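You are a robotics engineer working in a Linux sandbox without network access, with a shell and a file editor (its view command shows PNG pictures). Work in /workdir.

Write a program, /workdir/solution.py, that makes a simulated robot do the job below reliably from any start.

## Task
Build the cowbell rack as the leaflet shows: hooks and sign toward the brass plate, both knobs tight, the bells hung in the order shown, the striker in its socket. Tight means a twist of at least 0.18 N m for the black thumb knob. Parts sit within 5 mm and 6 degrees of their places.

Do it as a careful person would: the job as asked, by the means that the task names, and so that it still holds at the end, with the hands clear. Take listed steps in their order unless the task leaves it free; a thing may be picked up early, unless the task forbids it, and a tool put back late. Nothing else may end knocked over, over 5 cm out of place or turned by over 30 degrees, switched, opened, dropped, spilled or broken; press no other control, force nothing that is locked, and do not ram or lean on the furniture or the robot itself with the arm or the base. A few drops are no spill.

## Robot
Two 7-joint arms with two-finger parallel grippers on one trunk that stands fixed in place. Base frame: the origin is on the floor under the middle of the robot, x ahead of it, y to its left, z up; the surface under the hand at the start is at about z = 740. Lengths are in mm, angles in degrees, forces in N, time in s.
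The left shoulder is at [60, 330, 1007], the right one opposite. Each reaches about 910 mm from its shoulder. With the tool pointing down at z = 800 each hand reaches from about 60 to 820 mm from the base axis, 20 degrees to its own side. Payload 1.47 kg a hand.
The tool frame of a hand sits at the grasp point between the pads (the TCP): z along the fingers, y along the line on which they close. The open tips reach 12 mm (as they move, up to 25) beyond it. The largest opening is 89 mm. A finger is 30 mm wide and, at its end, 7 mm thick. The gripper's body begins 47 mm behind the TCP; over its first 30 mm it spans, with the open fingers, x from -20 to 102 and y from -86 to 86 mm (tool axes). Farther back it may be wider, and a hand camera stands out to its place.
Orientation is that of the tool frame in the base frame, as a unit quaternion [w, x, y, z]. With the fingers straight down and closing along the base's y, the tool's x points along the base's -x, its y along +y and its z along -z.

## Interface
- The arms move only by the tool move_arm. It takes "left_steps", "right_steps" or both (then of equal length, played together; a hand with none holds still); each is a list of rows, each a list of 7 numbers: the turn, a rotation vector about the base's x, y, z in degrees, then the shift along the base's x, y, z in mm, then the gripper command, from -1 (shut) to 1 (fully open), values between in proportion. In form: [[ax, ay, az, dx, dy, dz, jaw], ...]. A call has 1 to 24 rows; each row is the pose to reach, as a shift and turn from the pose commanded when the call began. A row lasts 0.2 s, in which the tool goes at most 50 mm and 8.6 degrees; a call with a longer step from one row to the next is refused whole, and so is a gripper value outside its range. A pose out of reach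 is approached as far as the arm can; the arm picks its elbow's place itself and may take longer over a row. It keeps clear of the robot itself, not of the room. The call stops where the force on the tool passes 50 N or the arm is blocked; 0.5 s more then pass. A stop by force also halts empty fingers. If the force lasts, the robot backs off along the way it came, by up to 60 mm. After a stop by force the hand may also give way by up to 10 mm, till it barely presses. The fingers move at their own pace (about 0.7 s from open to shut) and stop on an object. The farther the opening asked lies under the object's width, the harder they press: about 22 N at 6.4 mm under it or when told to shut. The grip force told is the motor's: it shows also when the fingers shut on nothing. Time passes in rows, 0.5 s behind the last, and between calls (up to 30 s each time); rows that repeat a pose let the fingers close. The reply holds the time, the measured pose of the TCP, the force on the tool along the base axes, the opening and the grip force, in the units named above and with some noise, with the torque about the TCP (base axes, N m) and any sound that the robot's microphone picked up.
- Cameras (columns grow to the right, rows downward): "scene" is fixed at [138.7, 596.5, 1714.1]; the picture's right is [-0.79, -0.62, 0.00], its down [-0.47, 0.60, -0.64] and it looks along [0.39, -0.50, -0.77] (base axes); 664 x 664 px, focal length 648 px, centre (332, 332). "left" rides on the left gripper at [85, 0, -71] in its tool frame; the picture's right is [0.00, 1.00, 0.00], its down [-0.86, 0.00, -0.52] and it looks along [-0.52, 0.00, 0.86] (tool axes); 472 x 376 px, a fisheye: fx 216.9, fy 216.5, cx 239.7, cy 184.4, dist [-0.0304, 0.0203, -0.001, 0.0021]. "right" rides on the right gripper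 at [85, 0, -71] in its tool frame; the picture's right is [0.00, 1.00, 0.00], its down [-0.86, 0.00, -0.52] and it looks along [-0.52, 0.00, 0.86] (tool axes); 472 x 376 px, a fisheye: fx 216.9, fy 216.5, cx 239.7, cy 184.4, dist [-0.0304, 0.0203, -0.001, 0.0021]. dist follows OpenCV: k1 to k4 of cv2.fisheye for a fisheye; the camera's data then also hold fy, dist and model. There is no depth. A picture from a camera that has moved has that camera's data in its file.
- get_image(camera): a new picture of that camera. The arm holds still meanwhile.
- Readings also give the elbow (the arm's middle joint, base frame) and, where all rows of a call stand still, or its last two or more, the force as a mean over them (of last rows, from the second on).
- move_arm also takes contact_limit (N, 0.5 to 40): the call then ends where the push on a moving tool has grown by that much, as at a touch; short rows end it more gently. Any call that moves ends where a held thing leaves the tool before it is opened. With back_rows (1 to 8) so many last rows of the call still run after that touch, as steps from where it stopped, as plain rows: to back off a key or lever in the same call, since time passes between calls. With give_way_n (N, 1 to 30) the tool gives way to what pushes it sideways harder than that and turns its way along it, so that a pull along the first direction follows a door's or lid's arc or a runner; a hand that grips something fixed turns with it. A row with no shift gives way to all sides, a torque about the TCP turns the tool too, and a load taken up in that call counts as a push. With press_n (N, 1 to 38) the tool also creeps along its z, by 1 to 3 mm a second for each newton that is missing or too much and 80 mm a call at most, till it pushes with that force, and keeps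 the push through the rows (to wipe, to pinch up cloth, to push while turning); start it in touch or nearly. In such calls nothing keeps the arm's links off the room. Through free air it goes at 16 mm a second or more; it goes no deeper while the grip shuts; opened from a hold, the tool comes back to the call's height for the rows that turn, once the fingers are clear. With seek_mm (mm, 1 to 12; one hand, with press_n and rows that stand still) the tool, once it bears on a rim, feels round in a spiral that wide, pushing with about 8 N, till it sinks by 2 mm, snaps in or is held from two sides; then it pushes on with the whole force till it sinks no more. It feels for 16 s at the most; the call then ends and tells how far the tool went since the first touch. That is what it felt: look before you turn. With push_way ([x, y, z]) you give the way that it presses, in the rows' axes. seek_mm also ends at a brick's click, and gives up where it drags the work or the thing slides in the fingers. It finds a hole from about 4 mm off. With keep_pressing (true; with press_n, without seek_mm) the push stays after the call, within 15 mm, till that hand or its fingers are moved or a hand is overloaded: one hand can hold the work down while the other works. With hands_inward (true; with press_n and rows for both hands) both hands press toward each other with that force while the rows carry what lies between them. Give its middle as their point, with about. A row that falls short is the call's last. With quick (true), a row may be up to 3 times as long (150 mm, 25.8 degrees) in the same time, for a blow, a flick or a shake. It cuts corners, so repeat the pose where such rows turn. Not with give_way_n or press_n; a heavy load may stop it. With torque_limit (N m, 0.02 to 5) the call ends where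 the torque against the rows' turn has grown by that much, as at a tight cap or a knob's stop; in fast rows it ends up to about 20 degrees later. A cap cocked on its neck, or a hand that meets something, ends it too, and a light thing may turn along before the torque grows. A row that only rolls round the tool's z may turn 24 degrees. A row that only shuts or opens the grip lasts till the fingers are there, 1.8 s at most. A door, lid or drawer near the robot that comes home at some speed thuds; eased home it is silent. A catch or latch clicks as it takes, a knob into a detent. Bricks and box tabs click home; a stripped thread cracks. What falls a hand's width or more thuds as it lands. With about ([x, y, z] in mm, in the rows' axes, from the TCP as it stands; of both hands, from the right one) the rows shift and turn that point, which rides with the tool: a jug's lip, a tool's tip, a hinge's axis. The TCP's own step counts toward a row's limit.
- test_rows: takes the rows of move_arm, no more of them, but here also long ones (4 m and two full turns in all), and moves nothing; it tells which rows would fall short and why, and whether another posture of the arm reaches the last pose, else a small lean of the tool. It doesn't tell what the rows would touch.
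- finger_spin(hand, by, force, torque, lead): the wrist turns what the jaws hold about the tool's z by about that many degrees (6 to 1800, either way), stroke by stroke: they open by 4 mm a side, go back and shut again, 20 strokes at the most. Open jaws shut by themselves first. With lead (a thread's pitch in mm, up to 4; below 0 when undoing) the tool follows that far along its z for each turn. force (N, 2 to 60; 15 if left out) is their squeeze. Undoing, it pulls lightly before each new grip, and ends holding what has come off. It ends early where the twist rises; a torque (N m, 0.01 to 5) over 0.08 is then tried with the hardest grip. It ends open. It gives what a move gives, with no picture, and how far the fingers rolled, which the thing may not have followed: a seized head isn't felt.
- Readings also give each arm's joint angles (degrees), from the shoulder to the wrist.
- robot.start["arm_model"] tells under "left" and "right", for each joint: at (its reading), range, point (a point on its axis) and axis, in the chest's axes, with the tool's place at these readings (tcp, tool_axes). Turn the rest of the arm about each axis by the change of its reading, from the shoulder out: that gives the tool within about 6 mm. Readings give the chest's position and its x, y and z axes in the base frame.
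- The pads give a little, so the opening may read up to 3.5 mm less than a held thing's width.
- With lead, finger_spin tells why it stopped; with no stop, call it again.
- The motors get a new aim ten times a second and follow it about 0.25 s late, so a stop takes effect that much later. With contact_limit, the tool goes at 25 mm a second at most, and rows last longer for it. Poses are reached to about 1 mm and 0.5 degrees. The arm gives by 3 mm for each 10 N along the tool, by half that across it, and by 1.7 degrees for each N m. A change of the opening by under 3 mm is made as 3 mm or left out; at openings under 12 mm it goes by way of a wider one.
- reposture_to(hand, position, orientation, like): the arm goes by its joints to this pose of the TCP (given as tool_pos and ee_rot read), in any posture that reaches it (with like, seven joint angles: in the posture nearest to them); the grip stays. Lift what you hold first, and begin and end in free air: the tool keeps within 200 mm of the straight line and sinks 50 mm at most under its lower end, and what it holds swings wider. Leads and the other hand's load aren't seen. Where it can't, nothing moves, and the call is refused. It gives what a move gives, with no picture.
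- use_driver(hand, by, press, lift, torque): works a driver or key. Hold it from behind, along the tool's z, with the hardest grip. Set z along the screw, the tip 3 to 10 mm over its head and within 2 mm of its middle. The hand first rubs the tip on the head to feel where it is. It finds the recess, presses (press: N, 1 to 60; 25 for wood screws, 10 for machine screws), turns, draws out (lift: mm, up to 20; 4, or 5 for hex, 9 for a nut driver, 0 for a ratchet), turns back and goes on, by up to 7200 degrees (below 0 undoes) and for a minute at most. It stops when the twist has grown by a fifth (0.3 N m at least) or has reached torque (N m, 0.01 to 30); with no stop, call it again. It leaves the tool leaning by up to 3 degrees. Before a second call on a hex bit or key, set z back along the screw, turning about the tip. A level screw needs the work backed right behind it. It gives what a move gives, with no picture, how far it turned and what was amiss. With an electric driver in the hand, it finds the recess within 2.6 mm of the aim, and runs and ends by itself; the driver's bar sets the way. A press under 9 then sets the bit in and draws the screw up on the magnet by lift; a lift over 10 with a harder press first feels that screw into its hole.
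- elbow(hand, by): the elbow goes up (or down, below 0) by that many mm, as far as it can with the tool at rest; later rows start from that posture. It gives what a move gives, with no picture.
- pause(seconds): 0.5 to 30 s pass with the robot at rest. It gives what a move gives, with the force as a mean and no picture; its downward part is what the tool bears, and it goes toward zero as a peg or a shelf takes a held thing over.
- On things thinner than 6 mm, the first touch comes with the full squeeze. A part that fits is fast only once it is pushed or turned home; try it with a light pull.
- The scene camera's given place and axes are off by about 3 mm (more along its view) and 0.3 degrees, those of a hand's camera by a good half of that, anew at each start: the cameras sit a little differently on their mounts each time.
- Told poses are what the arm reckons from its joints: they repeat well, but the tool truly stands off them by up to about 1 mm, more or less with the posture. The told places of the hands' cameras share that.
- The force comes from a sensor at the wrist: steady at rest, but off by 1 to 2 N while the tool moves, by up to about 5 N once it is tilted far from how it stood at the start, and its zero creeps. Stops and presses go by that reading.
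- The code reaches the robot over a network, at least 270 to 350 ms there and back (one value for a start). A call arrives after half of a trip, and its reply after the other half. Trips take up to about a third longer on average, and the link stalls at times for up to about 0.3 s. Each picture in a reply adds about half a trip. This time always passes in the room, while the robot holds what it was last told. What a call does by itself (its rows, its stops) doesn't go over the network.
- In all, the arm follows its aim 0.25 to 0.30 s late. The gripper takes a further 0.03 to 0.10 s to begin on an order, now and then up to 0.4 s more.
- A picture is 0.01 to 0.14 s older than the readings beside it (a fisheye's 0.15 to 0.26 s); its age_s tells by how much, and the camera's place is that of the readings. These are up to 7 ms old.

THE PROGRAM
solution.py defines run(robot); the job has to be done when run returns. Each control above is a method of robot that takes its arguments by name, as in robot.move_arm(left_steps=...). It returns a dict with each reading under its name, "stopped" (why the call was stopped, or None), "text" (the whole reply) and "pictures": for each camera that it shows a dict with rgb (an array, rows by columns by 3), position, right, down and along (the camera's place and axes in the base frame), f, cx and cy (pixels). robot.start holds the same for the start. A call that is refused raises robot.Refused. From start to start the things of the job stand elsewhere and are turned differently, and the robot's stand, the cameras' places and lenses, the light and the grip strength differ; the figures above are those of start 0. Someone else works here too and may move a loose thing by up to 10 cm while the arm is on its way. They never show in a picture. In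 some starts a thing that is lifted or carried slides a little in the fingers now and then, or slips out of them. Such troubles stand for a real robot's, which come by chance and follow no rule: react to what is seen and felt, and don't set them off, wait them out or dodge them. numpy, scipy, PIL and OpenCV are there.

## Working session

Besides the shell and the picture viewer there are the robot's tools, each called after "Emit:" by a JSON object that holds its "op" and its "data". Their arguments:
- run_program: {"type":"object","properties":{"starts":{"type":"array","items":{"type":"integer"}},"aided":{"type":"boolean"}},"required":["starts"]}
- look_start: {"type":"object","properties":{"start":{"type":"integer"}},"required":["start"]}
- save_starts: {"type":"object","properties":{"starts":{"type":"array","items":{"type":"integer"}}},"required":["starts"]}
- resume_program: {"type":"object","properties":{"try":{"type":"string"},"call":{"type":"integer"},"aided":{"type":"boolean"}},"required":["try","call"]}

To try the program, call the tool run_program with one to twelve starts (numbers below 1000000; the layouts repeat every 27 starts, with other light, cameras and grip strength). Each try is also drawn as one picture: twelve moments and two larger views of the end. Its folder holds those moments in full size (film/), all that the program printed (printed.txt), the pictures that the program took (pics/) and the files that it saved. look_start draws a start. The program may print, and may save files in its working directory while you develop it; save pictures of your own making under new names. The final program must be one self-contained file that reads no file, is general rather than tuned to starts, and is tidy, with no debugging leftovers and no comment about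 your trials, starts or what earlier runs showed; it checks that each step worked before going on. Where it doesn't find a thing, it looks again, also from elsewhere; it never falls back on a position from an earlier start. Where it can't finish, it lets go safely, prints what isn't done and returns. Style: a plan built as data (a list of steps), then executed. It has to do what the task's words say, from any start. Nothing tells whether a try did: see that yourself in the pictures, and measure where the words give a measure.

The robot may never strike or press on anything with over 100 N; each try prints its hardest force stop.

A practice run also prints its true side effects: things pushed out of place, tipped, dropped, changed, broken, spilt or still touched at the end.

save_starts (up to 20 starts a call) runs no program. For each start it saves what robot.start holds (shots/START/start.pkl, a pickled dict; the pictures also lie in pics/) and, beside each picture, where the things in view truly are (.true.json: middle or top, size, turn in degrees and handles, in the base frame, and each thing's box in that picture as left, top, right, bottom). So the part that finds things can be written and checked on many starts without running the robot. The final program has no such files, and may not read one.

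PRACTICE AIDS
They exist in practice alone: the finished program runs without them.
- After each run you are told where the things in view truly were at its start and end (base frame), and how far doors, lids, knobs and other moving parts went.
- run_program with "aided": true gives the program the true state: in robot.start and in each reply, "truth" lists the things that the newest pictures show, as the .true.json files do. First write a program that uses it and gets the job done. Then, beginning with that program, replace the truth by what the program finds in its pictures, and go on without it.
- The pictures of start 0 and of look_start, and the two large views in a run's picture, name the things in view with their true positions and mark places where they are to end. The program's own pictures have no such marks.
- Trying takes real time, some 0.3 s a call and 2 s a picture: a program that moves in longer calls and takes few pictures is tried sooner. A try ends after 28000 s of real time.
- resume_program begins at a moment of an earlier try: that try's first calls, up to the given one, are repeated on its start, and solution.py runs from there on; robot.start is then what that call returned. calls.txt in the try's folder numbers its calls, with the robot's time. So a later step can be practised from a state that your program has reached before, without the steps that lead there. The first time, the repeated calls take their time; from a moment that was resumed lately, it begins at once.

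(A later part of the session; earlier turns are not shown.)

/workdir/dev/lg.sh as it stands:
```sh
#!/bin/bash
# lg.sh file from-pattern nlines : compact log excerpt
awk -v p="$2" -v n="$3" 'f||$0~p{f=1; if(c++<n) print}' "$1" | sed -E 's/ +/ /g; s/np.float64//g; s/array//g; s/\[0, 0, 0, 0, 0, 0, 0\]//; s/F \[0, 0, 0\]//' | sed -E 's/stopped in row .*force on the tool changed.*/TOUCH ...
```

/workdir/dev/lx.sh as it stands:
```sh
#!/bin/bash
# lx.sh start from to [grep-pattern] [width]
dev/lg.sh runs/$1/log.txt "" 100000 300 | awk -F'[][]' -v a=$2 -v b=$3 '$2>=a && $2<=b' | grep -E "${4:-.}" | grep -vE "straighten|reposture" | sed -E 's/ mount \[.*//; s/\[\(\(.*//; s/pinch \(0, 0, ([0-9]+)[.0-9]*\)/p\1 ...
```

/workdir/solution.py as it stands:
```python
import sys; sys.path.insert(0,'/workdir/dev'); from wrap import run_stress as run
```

Emit:
{"op": "run_program", "data": {"starts": [130,131,132,133,134,135], "aided": true}}

```text
start 130: the program ran to its end; ended at 2510 s after 686 calls; force stops 0; side effects: none; picture: runs/026_start130/film.png
truly, at the start (base frame, mm): slate rack base middle [684.0, 71.0, 765.0], turned -91.0 degrees; oak post middle [716.0, 349.0, 840.0], turned -99.0 degrees; oak post middle [835.0, 331.0, 840.0], turned -99.0 degrees; hook beam middle [527.0, -22.0, 753.0], turned -81.0 degrees; supper sign middle [635.0, 418.0, 765.0], turned 8.0 degrees; red cowbell middle [515.0, -304.0, 782.0], turned 30.0 degrees; yellow cowbell middle [641.0, -347.0, 778.0], turned -101.0 degrees; green cowbell middle [740.0, -268.0, 776.0], turned -100.0 degrees; white cowbell middle [656.0, -208.0, 773.0], turned 41.0 degrees; bell striker middle [776.0, 340.0, 805.0], turned -99.0 degrees; black thumb knob middle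 [492.0, 475.0, 751.0], turned -116.0 degrees; black thumb knob middle [532.0, 258.0, 751.0], turned 177.0 degrees
truly, at the end (base frame, mm): slate rack base middle [667.0, 69.0, 765.0], turned -97.0 degrees; oak post middle [736.0, 271.0, 776.0], turned -171.0 degrees; oak post middle [709.0, 234.0, 848.0], turned -97.0 degrees; hook beam middle [664.0, -453.0, 753.0], turned -179.0 degrees; supper sign middle [635.0, 418.0, 765.0], turned 8.0 degrees; red cowbell middle [515.0, -304.0, 782.0], turned 30.0 degrees; yellow cowbell middle [641.0, -347.0, 778.0], turned -101.0 degrees; green cowbell middle [740.0, -268.0, 776.0], turned -100.0 degrees; white cowbell middle [656.0, -208.0, 773.0], turned 41.0 degrees; bell striker middle [751.0, 322.0, 805.0], turned -84.0 degrees; black thumb knob middle [492.0, 475.0, 751.0], turned -116.0 degrees; black thumb knob middle [532.0, 258.0, 751.0], turned 177.0 degrees

start 131: the program ran to its end; ended at 1674 s after 522 calls; force stops 0; side effects: none; picture: runs/026_start131/film.png
truly, at the start (base frame, mm): slate rack base middle [625.0, 87.0, 765.0], turned -87.0 degrees; oak post middle [660.0, 399.0, 840.0], turned -113.0 degrees; oak post middle [770.0, 352.0, 840.0], turned -113.0 degrees; hook beam middle [498.0, 83.0, 753.0], turned -91.0 degrees; supper sign middle [608.0, 481.0, 765.0], turned 12.0 degrees; red cowbell middle [748.0, -39.0, 782.0], turned 101.0 degrees; yellow cowbell middle [662.0, -306.0, 778.0], turned -37.0 degrees; green cowbell middle [478.0, -283.0, 776.0], turned -155.0 degrees; white cowbell middle [401.0, 14.0, 773.0], turned -176.0 degrees; bell striker middle [715.0, 375.0, 805.0], turned -113.0 degrees; black thumb knob middle [417.0, 185.0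, 751.0], turned 139.0 degrees; black thumb knob middle [623.0, 576.0, 751.0], turned -51.0 degrees
truly, at the end (base frame, mm): slate rack base middle [625.0, 87.0, 765.0], turned -87.0 degrees; oak post middle [655.0, -80.0, 849.0], turned -87.0 degrees; oak post middle [639.0, 256.0, 849.0], turned -89.0 degrees; hook beam middle [625.0, 87.0, 923.0], turned -88.0 degrees; supper sign middle [646.0, 88.0, 953.0], turned -88.0 degrees; red cowbell middle [606.0, 197.0, 884.0], turned 92.0 degrees; yellow cowbell middle [607.0, 123.0, 887.0], turned -88.0 degrees; green cowbell middle [613.0, 49.0, 890.0], turned -88.0 degrees; white cowbell middle [614.0, -25.0, 892.0], turned 92.0 degrees; bell striker middle [590.0, -88.0, 813.0], turned 43.0 degrees; black thumb knob middle [654.0, -80.0, 939.0], turned 158.0 degrees; black thumb knob middle [639.0, 256.0, 939.0], turned -101.0 degrees

start 132: the program ran to its end; ended at 2665 s after 828 calls; force stops 0; side effects: none; picture: runs/026_start132/film.png
truly, at the start (base frame, mm): slate rack base middle [691.0, 43.0, 765.0], turned -94.0 degrees; oak post middle [557.0, 330.0, 840.0], turned -84.0 degrees; oak post middle [676.0, 342.0, 840.0], turned -84.0 degrees; hook beam middle [536.0, 29.0, 753.0], turned -91.0 degrees; supper sign middle [759.0, 426.0, 765.0], turned -3.0 degrees; red cowbell middle [663.0, -272.0, 782.0], turned -30.0 degrees; yellow cowbell middle [542.0, -237.0, 778.0], turned 170.0 degrees; green cowbell middle [795.0, -285.0, 776.0], turned 79.0 degrees; white cowbell middle [654.0, -357.0, 773.0], turned 135.0 degrees; bell striker middle [617.0, 336.0, 805.0], turned -84.0 degrees; black thumb knob middle [477.0, 326.0, 751.0], turned -22.0 degrees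; black thumb knob middle [465.0, 100.0, 751.0], turned 108.0 degrees; wooden parts holder middle [617.0, 336.0, 760.0], turned 6.0 degrees
truly, at the end (base frame, mm): slate rack base middle [673.0, 43.0, 765.0], turned -94.0 degrees; oak post middle [683.0, -126.0, 848.0], turned -4.0 degrees; oak post middle [707.0, 209.0, 849.0], turned -5.0 degrees; hook beam middle [674.0, 44.0, 923.0], turned -94.0 degrees; supper sign middle [695.0, 42.0, 953.0], turned -94.0 degrees; red cowbell middle [667.0, 155.0, 883.0], turned -94.0 degrees; yellow cowbell middle [661.0, 82.0, 886.0], turned 86.0 degrees; green cowbell middle [656.0, 8.0, 889.0], turned 86.0 degrees; white cowbell middle [651.0, -66.0, 892.0], turned -94.0 degrees; bell striker middle [617.0, -126.0, 813.0], turned 133.0 degrees; black thumb knob middle [705.0, 210.0, 939.0], turned 6.0 degrees; black thumb knob middle [159.0, -66.0, 57.0], turned -15.0 degrees; wooden parts holder middle [618.0, 336.0, 760.0], turned 6.0 degrees

start 133: the program ran to its end; ended at 733 s after 221 calls; force stops 0; side effects: none; picture: runs/026_start133/film.png
truly, at the start (base frame, mm): slate rack base middle [681.0, -1.0, 765.0], turned -97.0 degrees; oak post middle [642.0, 256.0, 840.0], turned -72.0 degrees; oak post middle [756.0, 293.0, 840.0], turned -72.0 degrees; hook beam middle [528.0, 29.0, 753.0], turned -87.0 degrees; supper sign middle [720.0, 368.0, 765.0], turned -2.0 degrees; red cowbell middle [597.0, -304.0, 782.0], turned 85.0 degrees; yellow cowbell middle [521.0, -428.0, 778.0], turned -150.0 degrees; green cowbell middle [835.0, -25.0, 776.0], turned 96.0 degrees; white cowbell middle [749.0, -462.0, 773.0], turned 159.0 degrees; bell striker middle [699.0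, 275.0, 805.0], turned -72.0 degrees; black thumb knob middle [495.0, 268.0, 751.0], turned -8.0 degrees; black thumb knob middle [500.0, 314.0, 751.0], turned 89.0 degrees
truly, at the end (base frame, mm): slate rack base middle [672.0, 1.0, 765.0], turned -94.0 degrees; oak post middle [706.0, 167.0, 848.0], turned -94.0 degrees; oak post middle [851.0, 196.0, 751.0], turned -51.0 degrees; hook beam middle [528.0, 29.0, 753.0], turned -87.0 degrees; supper sign middle [720.0, 368.0, 765.0], turned -2.0 degrees; red cowbell middle [597.0, -304.0, 782.0], turned 85.0 degrees; yellow cowbell middle [521.0, -428.0, 778.0], turned -150.0 degrees; green cowbell middle [652.0, -408.0, 776.0], turned 0.0 degrees; white cowbell middle [749.0, -462.0, 773.0], turned 159.0 degrees; bell striker middle [699.0, 275.0, 805.0], turned -72.0 degrees; black thumb knob middle [495.0, 268.0, 751.0], turned -8.0 degrees

start 134: the program ran to its end; ended at 3293 s after 951 calls; force stops 17, the hardest at 72 N; side effects: none; picture: runs/026_start134/film.png
truly, at the start (base frame, mm): slate rack base middle [681.0, 4.0, 765.0], turned 90.0 degrees; oak post middle [532.0, 289.0, 840.0], turned -70.0 degrees; oak post middle [645.0, 331.0, 840.0], turned -70.0 degrees; hook beam middle [541.0, 38.0, 753.0], turned -87.0 degrees; supper sign middle [679.0, 397.0, 765.0], turned -1.0 degrees; red cowbell middle [731.0, -282.0, 782.0], turned 100.0 degrees; yellow cowbell middle [599.0, -263.0, 778.0], turned -126.0 degrees; green cowbell middle [487.0, -351.0, 776.0], turned -11.0 degrees; white cowbell middle [484.0, -224.0, 773.0], turned -82.0 degrees; bell striker middle [588.0, 310.0, 805.0], turned -70.0 degrees; black thumb knob middle [719.0, 537.0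, 751.0], turned -172.0 degrees; black thumb knob middle [579.0, 494.0, 751.0], turned -121.0 degrees; wooden parts holder middle [588.0, 310.0, 760.0], turned 20.0 degrees
truly, at the end (base frame, mm): slate rack base middle [494.0, 141.0, 765.0], turned 80.0 degrees; oak post middle [499.0, 313.0, 849.0], turned -100.0 degrees; oak post middle [379.0, 614.0, 795.0], turned 99.0 degrees; hook beam middle [415.0, 463.0, 897.0], turned -68.0 degrees; supper sign middle [607.0, 536.0, 786.0], turned -150.0 degrees; red cowbell middle [552.0, -317.0, 782.0], turned 90.0 degrees; yellow cowbell middle [657.0, -317.0, 778.0], turned 90.0 degrees; green cowbell middle [536.0, 482.0, 776.0], turned 39.0 degrees; white cowbell middle [806.0, -85.0, 750.0], turned -168.0 degrees; bell striker middle [583.0, 434.0, 805.0], turned -76.0 degrees; black thumb knob middle [374.0, 628.0, 884.0], turned 137.0 degrees; black thumb knob middle [496.0, 317.0, 943.0], turned -1.0 degrees; wooden parts holder middle [583.0, 434.0, 760.0], turned 9.0 degrees
CRASH

start 135: the program ran to its end; ended at 3199 s after 951 calls; force stops 0; side effects: rk knob0 on the floor; picture: runs/026_start135/film.png
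truly, at the start (base frame, mm): slate rack base middle [676.0, 18.0, 765.0], turned -76.0 degrees; oak post middle [595.0, 310.0, 840.0], turned -76.0 degrees; oak post middle [712.0, 339.0, 840.0], turned -76.0 degrees; hook beam middle [503.0, 40.0, 753.0], turned -89.0 degrees; supper sign middle [653.0, 428.0, 765.0], turned 24.0 degrees; red cowbell middle [648.0, -310.0, 782.0], turned 14.0 degrees; yellow cowbell middle [547.0, -309.0, 778.0], turned 171.0 degrees; green cowbell middle [455.0, -298.0, 776.0], turned -166.0 degrees; white cowbell middle [757.0, -388.0, 773.0], turned -171.0 degrees; bell striker middle [653.0, 325.0, 805.0], turned -76.0 degrees; black thumb knob middle [417.0, 69.0, 751.0], turned -105.0 degrees; black thumb knob middle [761.0, 484.0, 751.0], turned -4.0 degrees
truly, at the end (base frame, mm): slate rack base middle [652.0, 10.0, 765.0], turned -84.0 degrees; oak post middle [692.0, -155.0, 849.0], turned 5.0 degrees; oak post middle [656.0, 179.0, 849.0], turned -84.0 degrees; hook beam middle [650.0, 9.0, 923.0], turned -84.0 degrees; supper sign middle [671.0, 11.0, 953.0], turned -84.0 degrees; red cowbell middle [625.0, 118.0, 883.0], turned 96.0 degrees; yellow cowbell middle [632.0, 44.0, 887.0], turned 96.0 degrees; green cowbell middle [638.0, -30.0, 889.0], turned -84.0 degrees; white cowbell middle [648.0, -103.0, 892.0], turned -84.0 degrees; bell striker middle [579.0, -68.0, 761.0], turned -78.0 degrees; black thumb knob middle [690.0, -155.0, 939.0], turned -161.0 degrees; wooden parts holder middle [653.0, 324.0, 760.0], turned 14.0 degrees; bell rack leaflet middle [947.0, -13.0, 873.0], turned -87.0 degrees
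CRASH
```

```bash
cd /workdir; cp v/solution_batch025.py solution.py; for s in 130 131 132 133 134 135; do echo "== $s"; grep -E "WILL DROP|DROP|GIVEUP|PRINT|shove|ASIDE" runs/026_start$s/log.txt | sed -E 's/ [0-9]+s\]/]/; s/np.float64//g; s/PRINT Setback: //' | cut -c1-130 | awk '{k=$0; sub(/^\[[0-9]+\] /,"",k); if(k==p){n++} else {if(n) print "   x"n+1; print; n=0}; p=k}' | head -48; done
```

```text
== 130
[0] WILL DROP {'beam': 0.7020211185448156, 'first knob': 0.7632119326799445, 'red bell': 0.5270297293495051, 'striker': 0.97638000
[28] ASIDE beam
[41] a part slipped out of the right hand
[72] a part slipped out of the left hand
[111] the second post has moved
[118] the fingers missed the second post
[173] the second post is not to be found
[220] no hand can get at the second post
   x3
[405] the second post is not to be found
   x2
[504] ASIDE second post
[504] no hand can bring the second post to its place
[564] the second post is not to be found
[618] ASIDE second post
[618] no hand can get at the second post
[679] the second post is not to be found
[679] GIVEUP second post
== 131
[0] WILL DROP {'first post': 0.8483966489113068, 'second knob': 0.9077066461172727, 'white bell': 0.40921610696489163, 'striker': 
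[28] ASIDE red bell
[60] DROP first post [674.  277.2 826.3] [ -4.8  -8.3 175.8] inbase [-187.7   58.4   86.1]
[62] forced drop
[202] DROP second knob [618.9 -60.  966.8] [   0.7    0.  -157.7] inbase [146.  -14.1 226.9]
[204] forced drop
[213] no hand can bring the second knob to its place
[220] no hand can get at the second knob
   x2
[234]  shove second knob right [615.8 -20.2 790.9  75.  -10.4 -38.6] [ -6.1 -34.5] lift 0
[243] no hand can bring the second knob to its place
[279] the second knob is not where it was
[437] DROP white bell [464.8  -4.5 857.3] [-13.9 -10.1 -34.8] inbase [  83.1 -163.3  117.3]
[439] forced drop
[479] DROP striker [562.6  23.8 919.2] [  -4.9   -2.8 -152.1] inbase [ 59.9 -64.1 179.3]
[481] forced drop
== 132
[0] WILL DROP {'first post': 0.6177323792300939, 'first knob': 0.8917334016031969, 'white bell': 0.7680999040239146, 'striker': 0.
[73] DROP first post [713.2 268.1 839.7] [  0.6  -2.5 177.8] inbase [-228.5   21.7   99.7]
[75] forced drop
[195] DROP first knob [684.2 212.8 981.8] [  0.1   0.  175.6] inbase [-169.9   -1.8  241.7]
[197] forced drop
[274] a part slipped out of the right hand
[324] the second knob is not to be found
[379]  shove second knob left [501.  669.7 770.9   0.   40.   -0. ] [-35.   0.] lift 0
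[390] no hand can bring the second knob to its place
[404] no hand can get at the second knob
   x2
[475] the second knob is not to be found
   x4
[573] GIVEUP second knob
[584] a part slipped out of the left hand
[695] a part slipped out of the right hand
[736] DROP white bell [ 583.9 -148.5  890.7] [   2.     6.3 -100.3] inbase [198.8 -75.1 150.8]
[738] forced drop
[788] DROP striker [601.3  26.8 862.4] [ 0.   0.3 -0.6] inbase [ 23.3 -69.9 122.4]
[790] forced drop
== 133
[0] WILL DROP {'second post': 0.41655235666787765, 'first knob': 0.4613938480226733, 'green bell': 0.9563590078470958, 'striker': 
[43] ASIDE green bell
[103] DROP second post [766.3 123.2 867. ] [ -0.2 -14.4 123.6] inbase [-128.8   87.   127. ]
[105] forced drop
[112] no hand can bring the second post to its place
[118]  shove second post left [821.7  90.4 768.4 -60.   27.  -46.8] [ 6.1 34.5] lift 0
[125] no hand can bring the second post to its place
[132]  shove second post left [819.2 109.4 771.2  30.   27.  -46.8] [ 6.1 34.5] lift 0
[140] no hand can bring the second post to its place
[149] no hand can get at the second post
   x4
[180] ASIDE second post
[180] no hand can bring the second post to its place
[184] ASIDE second post
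[184] no hand can bring the second post to its place
[191] ASIDE second post
[191] no hand can get at the second post
[196] ASIDE second post
[196] no hand can get at the second post
[202] ASIDE second post
[202] no hand can get at the second post
[206] ASIDE second post
[206] no hand can get at the second post
[213] ASIDE second post
[213] no hand can get at the second post
[218] ASIDE second post
[218] no hand can get at the second post
[218] GIVEUP second post
== 134
[0] WILL DROP {'second post': 0.5470968492466268, 'first knob': 0.7261574783066087, 'white bell': 0.6573779110719805, 'striker': 0
[28] ASIDE beam
[123] DROP second post [562.2 219.6 838.1] [   0.4    0.4 -170.5] inbase [220.   65.7  98.2]
[125] forced drop
[226] DROP first knob [ 556.4  -95.1 1071.2] [ 0.  -3.2 66.3] inbase [-92.4  86.8 331.2]
[228] forced drop
[242] the first knob is not where it was
[249]  shove first knob right [570.3 224.6 771.7 105.    6.5 -24.1] [26.8 22.5] lift 0
[258] no hand can bring the first knob to its place
[273] the fingers missed the first knob
[280]  shove first knob left [597.7 234.  773.2  15.   -6.5  24.1] [26.8 22.5] lift 0
[288] no hand can bring the first knob to its place
[316] the fingers missed the first knob
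[553] DROP white bell [ 618.6   49.4 1046.7] [  1.3 -10.6 -46.7] inbase [ 47.1  16.  306.8]
[555] forced drop
[593] no hand can bring the white bell to its place
[600] no hand can get at the white bell
   x6
[646] ASIDE green bell
[666] ASIDE yellow bell
[687] ASIDE red bell
[705] ASIDE sign
[724] ASIDE second knob
[740] the left arm fell short
[740] ASIDE second knob
[741] the left arm was stopped on its way
[741] ASIDE second knob
[742] the left arm was stopped on its way
[742] ASIDE second knob
[745] the left arm was stopped on its way
[745] ASIDE second knob
[746] the left arm was stopped on its way
[746] ASIDE second knob
[747] the left arm was stopped on its way
[874] the second knob is not to be found
[874] GIVEUP second knob
[890] the beam is not where it was
[890] ASIDE sign
[893] the left arm was stopped on its way
[893] ASIDE sign
[897] the sign has slid in the fingers
[897] ASIDE sign
[897] no hand can bring the sign to its place
[897] ASIDE sign
[897] no hand can bring the sign to its place
[897] ASIDE sign
[897] no hand can bring the sign to its place
[897] ASIDE sign
== 135
[0] WILL DROP {'beam': 0.5472428069299315, 'first knob': 0.6130124234349579, 'red bell': 0.5534732917570336, 'striker': 0.60241866
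[114] DROP beam [572.   21.2 870.9] [ -0.2   0.2 -86. ] inbase [-20.8 -79.2 130.9]
[116] forced drop
[157] DROP first knob [560.2 129.  937.3] [  7.1  -3.4 153.6] inbase [-129.3  -79.6  197.3]
[159] forced drop
[203] no hand can bring the first knob to its place
[213] the first knob is not where it was
[218] no hand can get at the first knob
[253] the first knob is not to be found
[258] no hand can get at the first knob
[310] the first knob is not where it was
[371] the first knob is not to be found
   x3
[459] GIVEUP first knob
[545] DROP red bell [ 573.3 -108.6  876.5] [   1.3   -7.5 -101.7] inbase [108.8 -90.8 136.9]
[547] forced drop
[703] DROP striker [ 592.2 -117.7  954.4] [  2.  -38.4 -96.6] inbase [120.7 -70.1 214.9]
[705] forced drop
[751] the striker is not to be found
   x2
[825] the striker is not where it was
[887] the striker is not to be found
```

View /workdir/runs/026_start134/film.png

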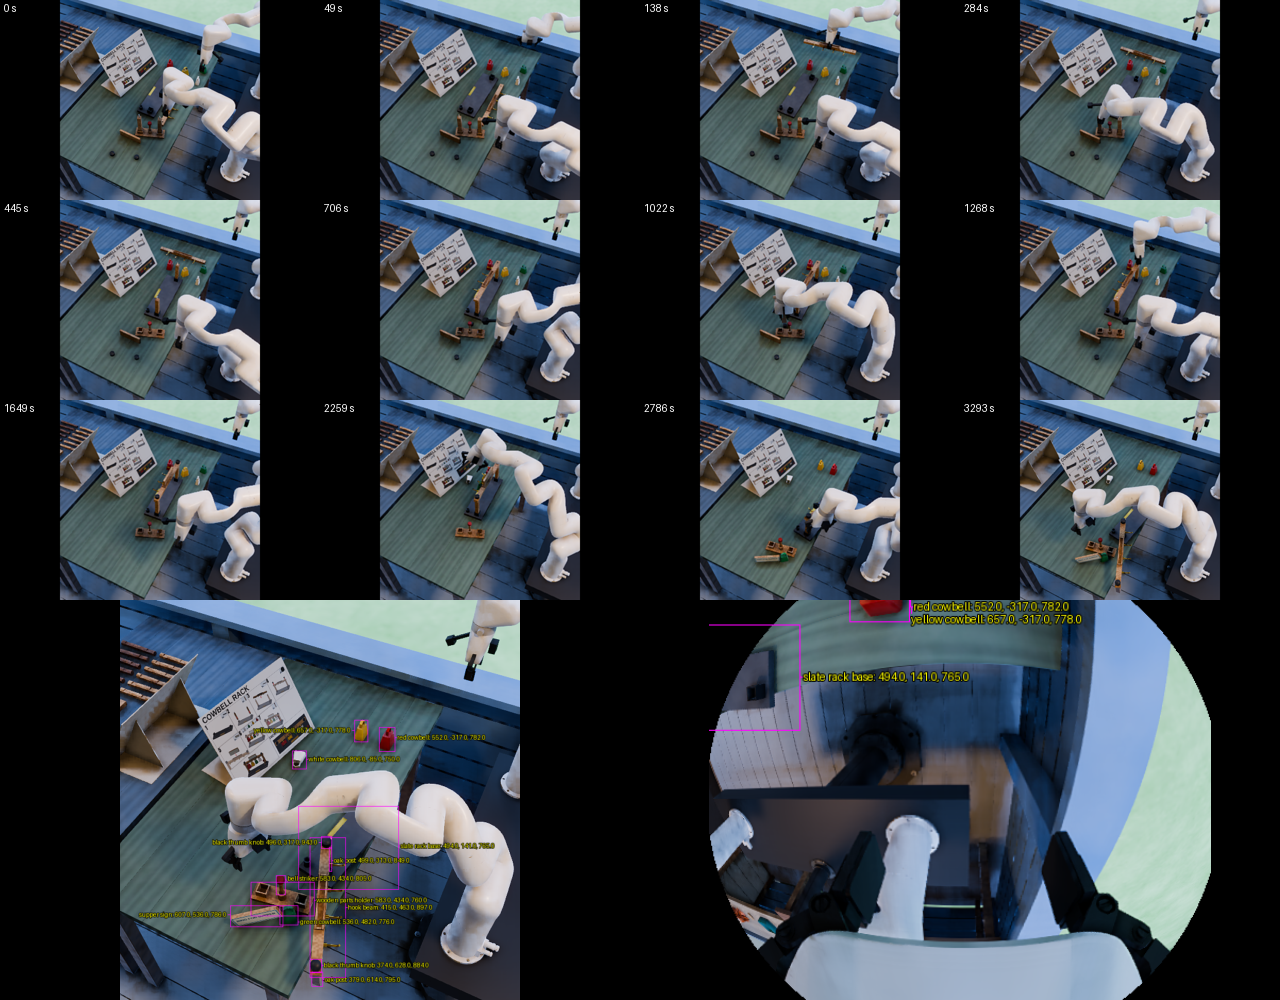

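```bash
cd /workdir; dev/lx.sh 026_start134 724 750 . 230 | head -60; echo; dev/lx.sh 026_start134 553 603 . 170 | head -30; sed -n '/def spin/,/^$/p;/def move(/,/^$/p;/def play/,/^$/p' src/60_arms.py
```

```text
[724] track sign 1 0.86 [616.8 532 740 ] [0 0 -150.1] moved [-0.2 0 0 ] [0 0 -0.1] | d[1.2 0 0 ] yaw -150 tilt 0
[724] TROUBLE no hand can bring the white bell to its place 
[724] ASIDE second knob
[724] plan second knob left p9 from [609.1 169.2 955.5 -12.4 -0.2 0.2] to [637 437 767.5 15 0 0 ] 
[728] track second knob 1 0.80 [607.9 169.9 928 ] [-0.2 0.1 -12.4] moved [-1.2 0.8 0 ] [0 0 -0] | d[0.1 0.1 0 ] yaw -155 tilt 0
[730] mv left {'cl': 5} [607.5 169.9 955 ] F [1.7, -0.2, -0.3] T [0.06, 0.27, -0.02] w 46.1 
[732] finger_spin left {'by': -1080, 'force': 20, 'lead': -1} [608.9 171 957.5] F [1.8, -0.8, 0.1] T [0.15, 0.3, -0.01] w 41.6 {'fingers rolled': -880, 'strokes': 6}
[733] finger_spin left {'by': -1080, 'force': 20, 'lead': -1} [607.5 168.9 962.9] F [1.5, -1.6, -1.9] T [0.19, 0.25, -0.02] w 27.5 it has come off its thread and is still held {'fingers rolled': -540, 'strokes': 4}
[737] track second knob 1 0.61 [603.4 172.5 964 ] [-0.7 0.2 148.1] moved [-4.4 2.7 3.1] [-0.3 -0.5 0 ] | d[3.6 -2.5 -4 ] yaw 162 tilt 3
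[737] hold second knob | d[3.8 -2.6 -4.4] yaw 162 tilt 3
[737] plan second knob held left p9 from [607.8 169.8 988.4 148.1 0 0 ] to [631.7 435.5 763.9 15 0.2 -0.6] 
[740] TROUBLE the left arm fell short 
[740] PRINT Setback: the left arm fell short
[740] ASIDE second knob
[740] plan second knob held left p9 from [599.3 378.5 954.5 65.3 3 -3.4] to [631.7 438.3 763.9 -15 -0.2 -0.6] 
[741] mv left {} [605.2 380.3 954 ] F [0.9, -3, 0.6] T [-0.07, 0.38, 0.01] w 27.5 stopped in row 5 (left hand): the force on the tool passed its limit at 59 N (the readings are from after the stop); the commanded pose is now the m
[741] TROUBLE the left arm was stopped on its way 
[741] PRINT Setback: the left arm was stopped on its way
[741] ASIDE second knob
[741] plan second knob held left p9 from [605.2 380.3 954 57.4 1.5 -3.5] to [633.2 433 763.9 45 0.4 -0.4] 
[742] mv left {} [614.2 381 954.1] F [-1.3, -3, 1.7] T [0.11, 0.55, 0] w 27.5 stopped in row 4 (left hand): the force on the tool passed its limit at 55 N (the readings are from after the stop); the commanded pose is now the mea {
[742] TROUBLE the left arm was stopped on its way 
[742] PRINT Setback: the left arm was stopped on its way
[742] ASIDE second knob
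[742] plan second knob held left p9 from [614.2 381 954.1 54.8 1.5 -2.1] to [478 -19.2 763.9 -45 -0.4 -0.4] 
[745] mv left {} [501.6 57.7 958.2] F [-0.6, 4.4, 2.5] T [0.23, 0.28, -0.08] w 28.8 stopped in row 7 (left hand): the force on the tool passed its limit at 52 N (the readings are from after the stop); the commanded pose is now the
[745] TROUBLE the left arm was stopped on its way 
[745] PRINT Setback: the left arm was stopped on its way
[745] ASIDE second knob
[745] plan second knob held left p9 from [501.6 57.7 958.2 -28.8 -6.5 0.6] to [633 440.8 763.9 -45 -0.4 -0.4] 
[746] mv left {} [561.6 223.8 954.7] F [-5.4, -2.2, 2.9] T [0.86, 0.08, 0.02] w 27.5 stopped in row 9 (left hand): the force on the tool passed its limit at 50 N (the readings are from after the stop); the commanded pose is now th
[746] TROUBLE the left arm was stopped on its way 
[746] PRINT Setback: the left arm was stopped on its way
[746] ASIDE second knob
[746] plan second knob held left p9 from [561.6 223.8 954.7 -32.6 -4.6 -1.4] to [635.7 431.7 763.9 75 0.6 -0.2] 
[747] mv left {} [605.3 266.8 946.5] F [1.6, -1.1, -0.1] T [0.5, 0.07, -0.15] w 0 stopped in row 9 (left hand): the force on the tool passed its limit at 50 N (the readings are from after the stop); the commanded pose is now the m
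[747] TROUBLE the left arm was stopped on its way 
[747] PRINT Setback: the left arm was stopped on its way
[747] FIND second knob

[553] DROP white bell [618.6 49.4 1046.7] [1.3 -10.6 -46.7] inbase [47.1 16 306.8]
[554] mv left {} [606.9 52.5 1113.6] F [1.1, -0.4, 0] T [0.08, 0.17, -0.02] w 45.1 thud 
[555] TROUBLE forced drop 
[555] PRINT Setback: forced drop
[555] FIND white bell
[563] track white bell 2 0.03 [647.9 115.4 859.8] [0 0 92.3] moved [0.9 1.3 0 ] [0 0 -0.5] | d[158.1 -200.4 -142.6] yaw -168 tilt 98
[563] search white bell 2 0.06 [591.4 44.3 774.6] [-97 -8.5 7.5] | d[220.2 -161.4 -20.4] yaw -168 tilt 98
[569] track white bell 4 0.09 [647.9 115.5 859.8] [0 0 94.5] moved [0.9 1.4 0 ] [0 0 1.7] | d[158.1 -200.5 -142.6] yaw -168 tilt 98
[569] search white bell 4 0.41 [1114.2 426.6 740 ] [0 0 138.3] | d[-308.2 -511.6 -22.9] yaw -168 tilt 98
[593] track white bell 12 0.07 [648.1 114.9 859.8] [0 0 96.9] moved [1 0.8 0 ] [0 0 4] | d[157.9 -199.9 -142.6] yaw -168 tilt 98
[593] search white bell 12 0.55 [813.1 -116.9 754.6] [-97 -9.5 8.4] | d[-0.7 -0.1 -0.4] yaw -168 tilt 98
[593] misfit white bell 73.96 [-127.8 -191.5 -155.5] [-78.8 67.9 -59.8]
[593] TROUBLE no hand can bring the white bell to its place 
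[593] PRINT Setback: no hand can bring the white bell to its place
[593] FIND white bell
[600] track white bell 2 0.01 [646.7 112.3 859.8] [0 0 95.4] moved [-0.3 -1.7 0 ] [0 0 2.6] | d[159.3 -197.3 -142.6] yaw -168 tilt 98
[600] search white bell 2 0.67 [813.7 -119.2 754.6] [-96.9 -9.9 8.7] | d[-1.1 2.3 -0.4] yaw -168 tilt 98
[600] misfit white bell 74.44 [-130.1 -192 -155.5] [-79 67.6 -59.5]
[600] TROUBLE no hand can bring the white bell to its place 
[600] TROUBLE no hand can get at the white bell 
[600] PRINT Setback: no hand can get at the white bell
[600] FIND white bell
    def play(self, hand, tools, **options):
        """One call that takes the tool through the poses and lets it come to rest."""
        aim, tools = self.aims[hand], np.array([*tools, tools[-1]])
        rows = np.c_[turn_of(tools[:, :3, :3] @ aim[:3, :3].T), tools[:, :3, 3] - aim[:3, 3],
                     np.full(len(tools), min(2 * self.jaws[hand] / FULL_OPENING - 1, 1))]
        stopped = self.call(hand, 'move_arm', **{f'{hand}_steps': rows.tolist()}, **options)
        if 'left the tool' in stopped:
            raise Trouble(f'a part slipped out of the {hand} hand')
        if not stopped and 'press_n' not in options:
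            self.aims[hand] = tools[-1]
        return stopped

    def move(self, hand, goal):
        """Moves straight through free air, setting off and arriving softly, and corrects what it misses by."""
        distance, angle = gap(self.aims[hand], goal)
        for _ in range(3 if distance > 0.3 or angle > 0.1 else 0):
            start, change = self.way(hand, goal)
            count = 1 + int(max(length(change[:3]) / 28, (abs(change[3]) + length(change[4:])) / 5))
            shares = (1 - np.cos(np.arange(1, count + 1) * np.pi / count)) / 2
            if self.play(hand, tools_at(start + shares[:, None] * change)):
                raise Trouble(f'the {hand} arm was stopped on its way')
            distance, angle = gap(self.tool(hand), goal)
            arrived = distance < 1.6 and angle < 0.7
            self.aims[hand] = between(goal, self.tool(hand), 0.3 if arrived else 1)
            if arrived:
                break
        if distance > 5 or angle > 3:
            raise Trouble(f'the {hand} arm fell short')

    def spin(self, hand, degrees, **options):
        """Turns the held knob along its thread."""
        return self.call(hand, 'finger_spin', hand=hand, by=degrees, force=20, lead=float(np.sign(degrees)), **options)
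```

```bash
cd /workdir; dev/lx.sh 026_start130 60 225 . 170 | head -70
```

```text
[62] search base 2 0.78 [667.6 67.4 740 ] [0 0 -96.9] | d[-0.6 1.6 0 ] yaw -97 tilt 0
[62] STEP first post
[62] plan first post left p128 from [716.5 348.4 889.8 -10.1 -1.7 -9.9] to [708.2 231.7 897.9 -6.9 -1.2 -9.9] 
[68] track first post 1 0.75 [717.3 348 752 ] [0 0 -9.1] moved [-0.9 -0.2 0 ] [0 0 1] | d[-1.3 1 -0.5] yaw -99 tilt 0
[70] mv left {'cl': 5} [715 348.6 889.7] F [-0.1, -0.3, 0.4] T [0.04, -0.01, 0.01] w 39.7 
[72] mv left {} [715.3 348.6 935.7] F [-0.2, -0.3, 1.4] T [0.07, -0.01, 0.01] w 5.5 stopped in row 3 (left hand): the held thing left the tool; the commanded pose is now 
[72] TROUBLE a part slipped out of the left hand 
[72] PRINT Setback: a part slipped out of the left hand
[72] FIND first post
[81] track first post 2 0.02 [710.9 231 760 ] [0 0 -99.3] moved [1 -0.5 0 ] [0 0 -2.4] | d[25.1 40 -72.5] yaw -171 tilt 92
[81] track first post 2 0.20 [717.3 352.2 752 ] [0 0 -13.9] moved [-0.4 3.9 0 ] [0 0 -5] | d[92.7 -27.2 -0.5] yaw -86 tilt 0
[81] search first post 2 0.60 [811.9 325.2 740 ] [0 0 3] | d[-1.9 -0.2 11.5] yaw -86 tilt 0
[81] misfit first post 34.97 [-273.3 112.2 0 ] [0 0 99.9]
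[81] plan first post left p128 from [799.4 324.5 887.1 3 0.5 -10 ] to [697.5 233 907.1 -6.9 -1.2 -9.9] 
[85] track first post 1 0.56 [806.8 323.5 740 ] [0 0 -175.3] moved [-5.1 -1.7 0 ] [0 0 1.7] | d[3.2 1.5 11.5] yaw -86 tilt 0
[87] mv left {'cl': 5} [794.3 322.4 886.9] F [0.2, -0.3, 0.2] T [0.04, 0.02, 0.02] w 40 
[90] track first post 1 0.47 [830.3 325.7 774.6] [13.8 0.6 -174.7] moved [9.6 0.7 3.1] [0.7 -9 0 ] | d[-5.5 -0.5 9 ] yaw -86 tilt 0
[90] hold first post | d[4.2 0.2 5.8] yaw -86 tilt 0
[90] plan first post held left p128 from [794.4 322.7 917.5 4.8 0.9 -10 ] to [697.8 233 900.8 -6.9 -1.2 -9.8] 
[93] track first post 1 0.85 [714.8 231.7 812.6] [0.1 -0.4 173 ] moved [4.8 -0.4 5.6] [0.3 0.1 0 ] | d[-1 -0.3 -0.1] yaw -98 tilt 0
[93] track base 1 0.72 [667 67.7 740 ] [0 0 -96.8] moved [-0.6 0.2 0 ] [0 0 0.1] | d[0 1.3 0 ] yaw -97 tilt 0
[93] hold first post | d[-1 -0.3 -1.5] yaw -98 tilt 0 base | d[0.1 0.4 0 ] yaw -97 tilt 0
[95] track base 1 0.77 [667.8 68.6 740 ] [0 0 -97] moved [0.9 0 0 ] [0 0 -0.2] | d[-0.8 0.4 0 ] yaw -97 tilt 0
[95] hold first post | d[-1.5 0.2 -1 ] yaw -98 tilt 0 base | d[-0.9 -0.4 0 ] yaw -97 tilt 0
[97] mv left {'cl': 6} [693.4 236 895 ] F [0.4, 0, 0] T [0.12, -0.06, 0.03] w 22 TOUCH
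[100] misfit first post 0.00 [-168 22.3 20 ] [0 0 -90]
[106] misfit first post 0.15 [-167.9 22.5 20.4] [-0.1 0.3 -90.5]
[106] inspect first post True 0.75 | d[-1.6 1 -0.9] yaw -97 tilt 0
[106] STEP second post
[106] plan second post left p128 from [831.7 330.3 888.7 -10.6 -5.5 -29.5] to [665.7 -99.5 896.7 -6.8 -3.6 -29.8] 
[111] track second post 1 0.55 [820.8 321.7 752 ] [0 0 2] moved [-15.8 -7.7 0 ] [0 0 12.6] | d[-84.8 -50.7 -64.5] yaw -171 tilt 92
[111] TROUBLE the second post has moved 
[111] PRINT Setback: the second post has moved
[111] misfit second post 111.94 [-268.7 121.1 12.1] [0 0 98.9]
[111] plan second post left p128 from [817.4 321.5 889.4 2 0.7 -20 ] to [667.2 -99.6 897.4 -6.8 -2.4 -19.8] 
[113] track second post 1 0.55 [823.5 318.6 752 ] [0 0 1.7] moved [2.7 -3.1 0 ] [0 0 -0.3] | d[-87.5 -47.5 -64.5] yaw -171 tilt 92
[115] mv left {'cl': 5} [820.1 318 889.7] F [0, -0.5, 0.3] T [0.06, 0.02, 0.03] w 40 
[118] TROUBLE the fingers missed the second post 
[118] PRINT Setback: the fingers missed the second post
[118] FIND second post
[126] track second post 2 0.00 [670.6 -100.1 760 ] [0 0 -96.8] moved [0 0 0] [0 0 0] | d[38.4 334.1 -0.5] yaw -97 tilt 0
[126] track second post 2 0.09 [835.9 331 752 ] [0 0 -6.8] moved [-0.4 1.2 0 ] [0 0 2] | d[-99.8 -59.9 -64.5] yaw -171 tilt 92
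[126] search second post 2 0.36 [720.2 278.5 740 ] [0 0 79.1] | d[-11.2 -44.5 19.5] yaw -97 tilt 0
[134] track second post 4 0.15 [671.7 -99.6 760 ] [0 0 -96.8] moved [1.1 0.4 0 ] [0 0 0] | d[37.3 333.6 -0.5] yaw -97 tilt 0
[134] track second post 4 0.08 [835.6 331.1 752 ] [0 0 -6] moved [-0.6 1.3 0 ] [0 0 2.8] | d[-99.6 -60.1 -64.5] yaw -171 tilt 92
[134] search second post 4 0.49 [668.1 300.9 744.5] [11.1 89.3 15.4] | d[-20.5 -34.1 31 ] yaw -171 tilt 92
[167] track second post 14 0.08 [671.7 -101 760 ] [0 0 -95.8] moved [1.1 -0.9 0 ] [0 0 1] | d[37.3 335 -0.5] yaw -97 tilt 0
[167] track second post 14 0.12 [836.9 329.2 752 ] [0 0 -10.7] moved [0.6 -0.5 0 ] [0 0 -1.8] | d[-100.8 -58.2 -64.5] yaw -171 tilt 92
[167] search second post 14 0.36 [508.5 -473.9 740 ] [0 0 10] | d[200.5 707.9 19.5] yaw -97 tilt 0
[173] track second post 16 0.08 [671.7 -101 760 ] [0 0 -95.8] moved [1.1 -0.9 0 ] [0 0 1] | d[37.3 335 -0.5] yaw -97 tilt 0
[173] track second post 16 0.12 [836.9 329.2 752 ] [0 0 -10.7] moved [0.6 -0.5 0 ] [0 0 -1.8] | d[-100.8 -58.2 -64.5] yaw -171 tilt 92
[173] search second post 16 0.34 [811.9 311.4 751 ] [125 4.9 -125 ] | d[12.4 -33.5 25 ] yaw -171 tilt 92
[173] TROUBLE the second post is not to be found 
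[173] PRINT Setback: the second post is not to be found
[173] FIND second post
[181] track second post 2 0.00 [670.6 -100.1 760 ] [0 0 -96.8] moved [0 0 0] [0 0 0] | d[38.4 334.1 -0.5] yaw -97 tilt 0
[181] track second post 2 0.09 [835.6 330.8 752 ] [0 0 -6.2] moved [-0.6 1.1 0 ] [0 0 2.7] | d[-99.6 -59.8 -64.5] yaw -171 tilt 92
[181] search second post 2 0.41 [658.5 272.9 751 ] [-15.5 89 15.5] | d[-5.8 -31.8 25 ] yaw -171 tilt 92
[190] track second post 4 0.05 [671.6 -100 760 ] [0 0 -94.6] moved [1 0 -0] [0 0 2.3] | d[37.3 334 -0.5] yaw -97 tilt 0
[190] track second post 4 0.10 [835.4 331.1 752 ] [0 0 -6.2] moved [-0.8 1.3 0 ] [0 0 2.6] | d[-99.4 -60.1 -64.5] yaw -171 tilt 92
[190] search second post 4 0.50 [644 -141 740] [0 0 3.8] | d[65 375 19.5] yaw -97 tilt 0
[220] track second post 14 0.05 [670.5 -100.5 760 ] [0 0 -91.7] moved [-0.1 -0.4 0 ] [0 0 5.2] | d[38.5 334.5 -0.5] yaw -97 tilt 0
[220] track second post 14 0.06 [835.1 331.2 752 ] [0 0 -8] moved [-1.2 1.5 0 ] [0 0 0.9] | d[-99 -60.2 -64.5] yaw -171 tilt 92
[220] search second post 14 0.72 [750.5 210.5 774.4] [-64.8 82.7 99.1] | d[5.4 -25.6 -2 ] yaw -171 tilt 92
[220] misfit second post 98.23 [-149.8 64.6 34.4] [105.9 -6.5 -101.4]
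[220] TROUBLE no hand can bring the second post to its place 
[220] TROUBLE no hand can get at the second post 
[220] PRINT Setback: no hand can get at the second post
[220] FIND second post
```

```bash
cd /workdir; ls runs | tr '\n' ' ' | cut -c1-1500; echo; ls runs/026_start130 | head -5; ls runs/026_start130/pics | wc -l;  dev/lx.sh 026_start132 268 420 . 160 | grep -v "track second knob [0-9]* 0.[0-2]" | head -60
```

```text
003_start0 004_start8 005_start1 006_start1 007_start10 008_start10 009_start14 010_start14 011_start14 012_start14 013_start14 014_start0 014_start1 014_start10 014_start11 014_start2 014_start3 014_start4 014_start5 014_start6 014_start7 014_start8 014_start9 015_start6 016_start0 016_start2 016_start3 016_start6 017_start6 018_start6 019_start12 019_start13 019_start15 019_start16 019_start17 019_start18 019_start19 019_start20 019_start21 019_start22 019_start23 019_start25 020_start54 020_start55 020_start56 020_start58 020_start61 020_start64 020_start66 020_start69 020_start73 020_start74 020_start75 020_start78 021_start56 022_start56 023_start56 024_start103 024_start104 024_start107 024_start86 024_start89 024_start90 024_start92 024_start94 024_start95 024_start97 024_start98 024_start99 025_start108 025_start109 025_start110 025_start111 025_start112 025_start114 025_start115 025_start118 025_start120 025_start122 025_start127 025_start129 026_start130 026_start131 026_start132 026_start133 026_start134 026_start135 

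calls.txt
film
film.png
i106_first_post.jpg
i351_first_post.jpg
372
[268] track second knob 1 0.88 [466.2 98.6 740 ] [0 0 50.9] moved [0.5 -0.9 0 ] [0 0 -0] | d[-1.2 1.4 0 ] yaw 108 tilt 0
[270] mv right {'cl': 5} [466.3 98.2 767.2] F [-0.5, -0.3, 0] T [0.06, -0.06, -0.05] w 45.5 
[273] hold second knob | d[1.1 0.3 -0.1] yaw 108 tilt 0
[273] plan second knob held right p9 from [465.7 98.8 797.6 50.9 -0.3 0 ] to [684.9 -125.7 955.5 10.8 0 0 ] 
[274] mv right {} [603.7 -16 984.8] F [-0.4, -0.4, -0.5] T [0.07, -0.06, -0.04] w 0 stopped in row 10 (right hand): the held thing left the tool; the commanded 
[274] TROUBLE a part slipped out of the right hand 
[274] PRINT Setback: a part slipped out of the right hand
[274] FIND second knob
[275] mv right {} [590.4 9.5 962.5] F [-0.4, -0.4, -0.6] T [0.07, -0.06, -0.05] w 0 thud 
[281] search second knob 2 0.45 [466 681.7 762 ] [-175.7 -39.1 0 ] | d[242 -472.7 188 ] yaw 6 tilt 0
[289] search second knob 4 0.45 [431.2 -64.2 754 ] [-117.1 19.4 117.1] | d[287.2 269.6 185 ] yaw 6 tilt 0
[324] search second knob 14 0.35 [1161.3 617.8 740 ] [0 0 1.1] | d[-453.3 -408.8 188 ] yaw 6 tilt 0
[324] search second knob 14 0.35 [1161.3 617.8 740 ] [0 0 1.1] | d[-453.3 -408.8 188 ] yaw 6 tilt 0
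[324] TROUBLE the second knob is not to be found 
[324] PRINT Setback: the second knob is not to be found
[324] FIND second knob
[331] search second knob 2 0.42 [671.2 215.4 760 ] [0 0 167] | d[36.8 -6.4 168 ] yaw 6 tilt 0
[341] search second knob 4 0.32 [564.6 -616.5 754 ] [44.3 81.9 -44.3] | d[137.3 834.7 185 ] yaw 6 tilt 0
[370] search second knob 14 0.25 [635.9 -108 760 ] [0 0 14.6] | d[72.1 317 168 ] yaw 6 tilt 0
[379] search second knob 16 0.46 [466.6 682.6 740 ] [0 0 -11.1] | d[241.4 -473.6 188 ] yaw 6 tilt 0
[379] TROUBLE no hand can bring the second knob to its place 
[379] shove second knob left [501 669.7 770.9 0 40 0 ] [-35 0] lift 0
[386] mv left {'cl': 8} [501.2 669.4 771.3] F [0.9, -0.8, -0.4] T [0.15, 0.11, 0.08] w 0 
[387] mv left {'cl': 8} [501.2 669.2 771.3] F [1, -0.7, -0.4] T [0.14, 0.12, 0.09] w 0 
[388] mv left {'cl': 8} [466 669.4 771.1] F [1.1, -0.6, -0.5] T [0.13, 0.14, 0.09] w 0 
[390] PRINT Setback: no hand can bring the second knob to its place
[390] FIND second knob
[397] search second knob 2 0.00 [772 -174 740] [0 0 0] | d[-64 383 188] yaw 6 tilt 0
[404] search second knob 4 0.58 [725.2 187.6 774 ] [-0.9 90 0.9] | d[-28.2 21.1 165 ] yaw 6 tilt 0
[404] TROUBLE no hand can bring the second knob to its place 
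[404] TROUBLE no hand can get at the second knob 
[404] PRINT Setback: no hand can get at the second knob
[404] FIND second knob
[411] search second knob 2 0.56 [417.4 35.9 740 ] [0 0 -6.4] | d[290.6 173.1 188 ] yaw 6 tilt 0
[417] search second knob 4 0.41 [749.3 206.7 774 ] [-123.7 7.6 123.7] | d[-30.4 1 165 ] yaw 6 tilt 0
```

```bash
cd /workdir; dev/lx.sh 026_start135 155 320 . 160 | grep -v "track first knob [0-9]* 0.[0-2]" | head -50; echo ...; dev/lx.sh 026_start135 700 830 . 160 | grep -v "track striker [0-9]* 0.[0-1]" | head -40
```

```text
[156] hold first knob | d[-0.4 0.1 0.2] yaw -105 tilt 0
[156] plan first knob held left p9 from [417.3 68.1 797.3 -34.2 0 0.4] to [658.3 177.2 955.5 -9.2 0 0 ] 
[157] DROP first knob [560.2 129 937.3] [7.1 -3.4 153.6] inbase [-129.3 -79.6 197.3]
[158] mv left {} [562 127.4 964.8] F [-0.3, -0.3, -0.1] T [0.03, -0.02, 0.01] w 45.6 thud 
[159] mv left {} [561.6 127.4 973.1] F [-0.1, 0.2, -0.2] T [-0.04, 0, 0.02] w 45.6 thud, thud, thud, thud 
[159] TROUBLE forced drop 
[159] PRINT Setback: forced drop
[159] FIND first knob
[167] search first knob 2 0.48 [378.8 -32.2 754 ] [-117.5 18.7 117.5] | d[392.6 512.7 -3 ] yaw -4 tilt 0
[174] search first knob 4 0.39 [674 198.4 760 ] [0 0 -25.6] | d[87 285.6 -20 ] yaw -4 tilt 0
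[203] search first knob 14 0.49 [1108.6 -602.5 740 ] [0 0 3.7] | d[-347.6 1086.5 0 ] yaw -4 tilt 0
[203] search first knob 14 0.49 [1108.6 -602.5 740 ] [0 0 3.7] | d[-347.6 1086.5 0 ] yaw -4 tilt 0
[203] TROUBLE no hand can bring the first knob to its place 
[203] PRINT Setback: no hand can bring the first knob to its place
[203] FIND first knob
[209] search first knob 2 0.49 [1112.7 -591.6 740 ] [0 0 179.4] | d[-351.7 1075.6 0 ] yaw -4 tilt 0
[209] search first knob 2 0.58 [675.5 -629.1 760.4] [-132.3 6.3 5.7] | d[85.9 1105 -2 ] yaw -4 tilt 0
[209] plan first knob right p9 from [672.2 -611.5 772.3 96.4 -21.8 -7.5] to [470.6 -100.5 774.9 -60 -17.3 -10 ] RELAY
[213] TROUBLE the first knob is not where it was 
[213] PRINT Setback: the first knob is not where it was
[213] FIND first knob
[218] search first knob 2 0.54 [1112 -593.2 740 ] [0 0 -0.5] | d[-351 1077.2 0 ] yaw -4 tilt 0
[218] search first knob 2 0.54 [1112 -593.2 740 ] [0 0 -0.5] | d[-351 1077.2 0 ] yaw -4 tilt 0
[218] TROUBLE no hand can bring the first knob to its place 
[218] TROUBLE no hand can get at the first knob 
[218] PRINT Setback: no hand can get at the first knob
[218] FIND first knob
[222] search first knob 2 0.50 [1112.1 -592.3 740 ] [0 0 -0.4] | d[-351.1 1076.3 0 ] yaw -4 tilt 0
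[222] search first knob 2 0.50 [1112.1 -592.3 740 ] [0 0 -0.4] | d[-351.1 1076.3 0 ] yaw -4 tilt 0
[246] search first knob 10 0.49 [722.8 -181.8 760 ] [0 0 -7.2] | d[38.2 665.8 -20 ] yaw -4 tilt 0
[253] search first knob 12 0.27 [684.2 -126.7 782 ] [-178.4 -23.7 0 ] | d[76.8 610.7 -20 ] yaw -4 tilt 0
[253] TROUBLE the first knob is not to be found 
[253] PRINT Setback: the first knob is not to be found
[253] FIND first knob
[258] search first knob 2 0.55 [1111.6 -592.2 740 ] [0 0 179.7] | d[-350.6 1076.2 0 ] yaw -4 tilt 0
[258] search first knob 2 0.55 [1111.6 -592.2 740 ] [0 0 179.7] | d[-350.6 1076.2 0 ] yaw -4 tilt 0
[258] TROUBLE no hand can bring the first knob to its place 
[258] TROUBLE no hand can get at the first knob 
[258] PRINT Setback: no hand can get at the first knob
[261] STEP review
[269] track base 2 0.73 [652.6 8.7 740 ] [0 0 -83.9] moved [-0.5 -0.2 0 ] [0 0 0] | d[-0.6 1.3 0 ] yaw -84 tilt 0
[269] misfit beam 0.34 [1.4 22.6 170 ] [0 0 -0.2]
[269] inspect beam True 0.71 | d[-0.6 1.3 -0.2] yaw -84 tilt 0
[269] FIND first knob
[276] search first knob 2 0.52 [1112.3 -591.8 740 ] [0 0 -0.1] | d[-351.3 1075.8 0 ] yaw -4 tilt 0
[276] search first knob 2 0.52 [1112.3 -591.8 740 ] [0 0 -0.1] | d[-351.3 1075.8 0 ] yaw -4 tilt 0
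[305] search first knob 10 0.56 [368.4 220 740 ] [0 0 -6.1] | d[392.6 264 0 ] yaw -4 tilt 0
[305] plan first knob right p9 from [368.4 220 767.5 53.9 0 0 ] to [472 -193 767.5 15 0 0 ] 
[305] STEP first knob
[305] plan first knob left p9 from [368.4 220 767.5 -21.1 0 0 ] to [658.6 176.9 955.4 -9.1 0.1 0 ] 
...
[700] hold striker | d[0 1.7 -0.7] yaw -76 tilt 0
[700] plan striker held left p96 from [653.7 325.6 902.8 74.4 -19.7 5.3] to [620.7 -167.2 864.5 -173.7 2.3 -20.5] 
[703] DROP striker [592.2 -117.7 954.4] [2 -38.4 -96.6] inbase [120.7 -70.1 214.9]
[704] mv left {} [551.3 -78.1 1042.8] F [-0.8, 0.6, 0.5] T [-0.09, -0.11, -0.03] w 42.2 thud 
[705] TROUBLE forced drop 
[705] PRINT Setback: forced drop
[705] FIND striker
[711] search striker 2 0.45 [581 32.6 766 ] [49.5 75.6 -52.9] | d[-23.1 -52.1 -8.5] yaw -78 tilt 73
[721] search striker 4 0.46 [701 311 740] [0 0 2.5] | d[-122 -379 -32] yaw -78 tilt 73
[747] search striker 14 0.34 [870.4 -93 740 ] [0 0 8.3] | d[-291.4 25 -32 ] yaw -78 tilt 73
[751] search striker 16 0.30 [630.5 -150.8 766 ] [-71.4 63.2 76.3] | d[-45.1 30.3 -8.5] yaw -78 tilt 73
[751] TROUBLE the striker is not to be found 
[751] PRINT Setback: the striker is not to be found
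[751] FIND striker
[758] search striker 2 0.54 [685.4 308.6 740 ] [0 0 12.1] | d[-106.4 -376.6 -32 ] yaw -78 tilt 73
[765] search striker 4 0.38 [607.5 40.6 766 ] [62.1 69.2 -66.3] | d[-34.2 -56 -8.5] yaw -78 tilt 73
[799] search striker 14 0.35 [608.3 39.6 766 ] [62.5 68.9 -66.8] | d[-34.4 -55 -8.5] yaw -78 tilt 73
[805] search striker 16 0.36 [548.7 -75.3 766 ] [-10.8 85.7 11.6] | d[-20.9 -5.9 -8.5] yaw -78 tilt 73
[805] TROUBLE the striker is not to be found 
[805] PRINT Setback: the striker is not to be found
[805] FIND striker
[811] search striker 2 0.43 [592.9 36.9 766 ] [55.2 72.9 -59 ] | d[-28.2 -54 -8.5] yaw -78 tilt 73
[820] search striker 4 0.55 [678 193.8 760 ] [0 0 -2.5] | d[-99 -261.8 -52 ] yaw -78 tilt 73
[820] misfit striker 91.13 [-179.3 49.1 20 ] [-0.1 0 81.2]
[820] plan striker left p96 from [686.5 207 872.7 -122.5 -16.9 10.8] to [608.7 -164.4 872.1 -8.7 -3 -19.8] 
[825] TROUBLE the striker is not where it was 
[825] PRINT Setback: the striker is not where it was
[829] STEP review
```

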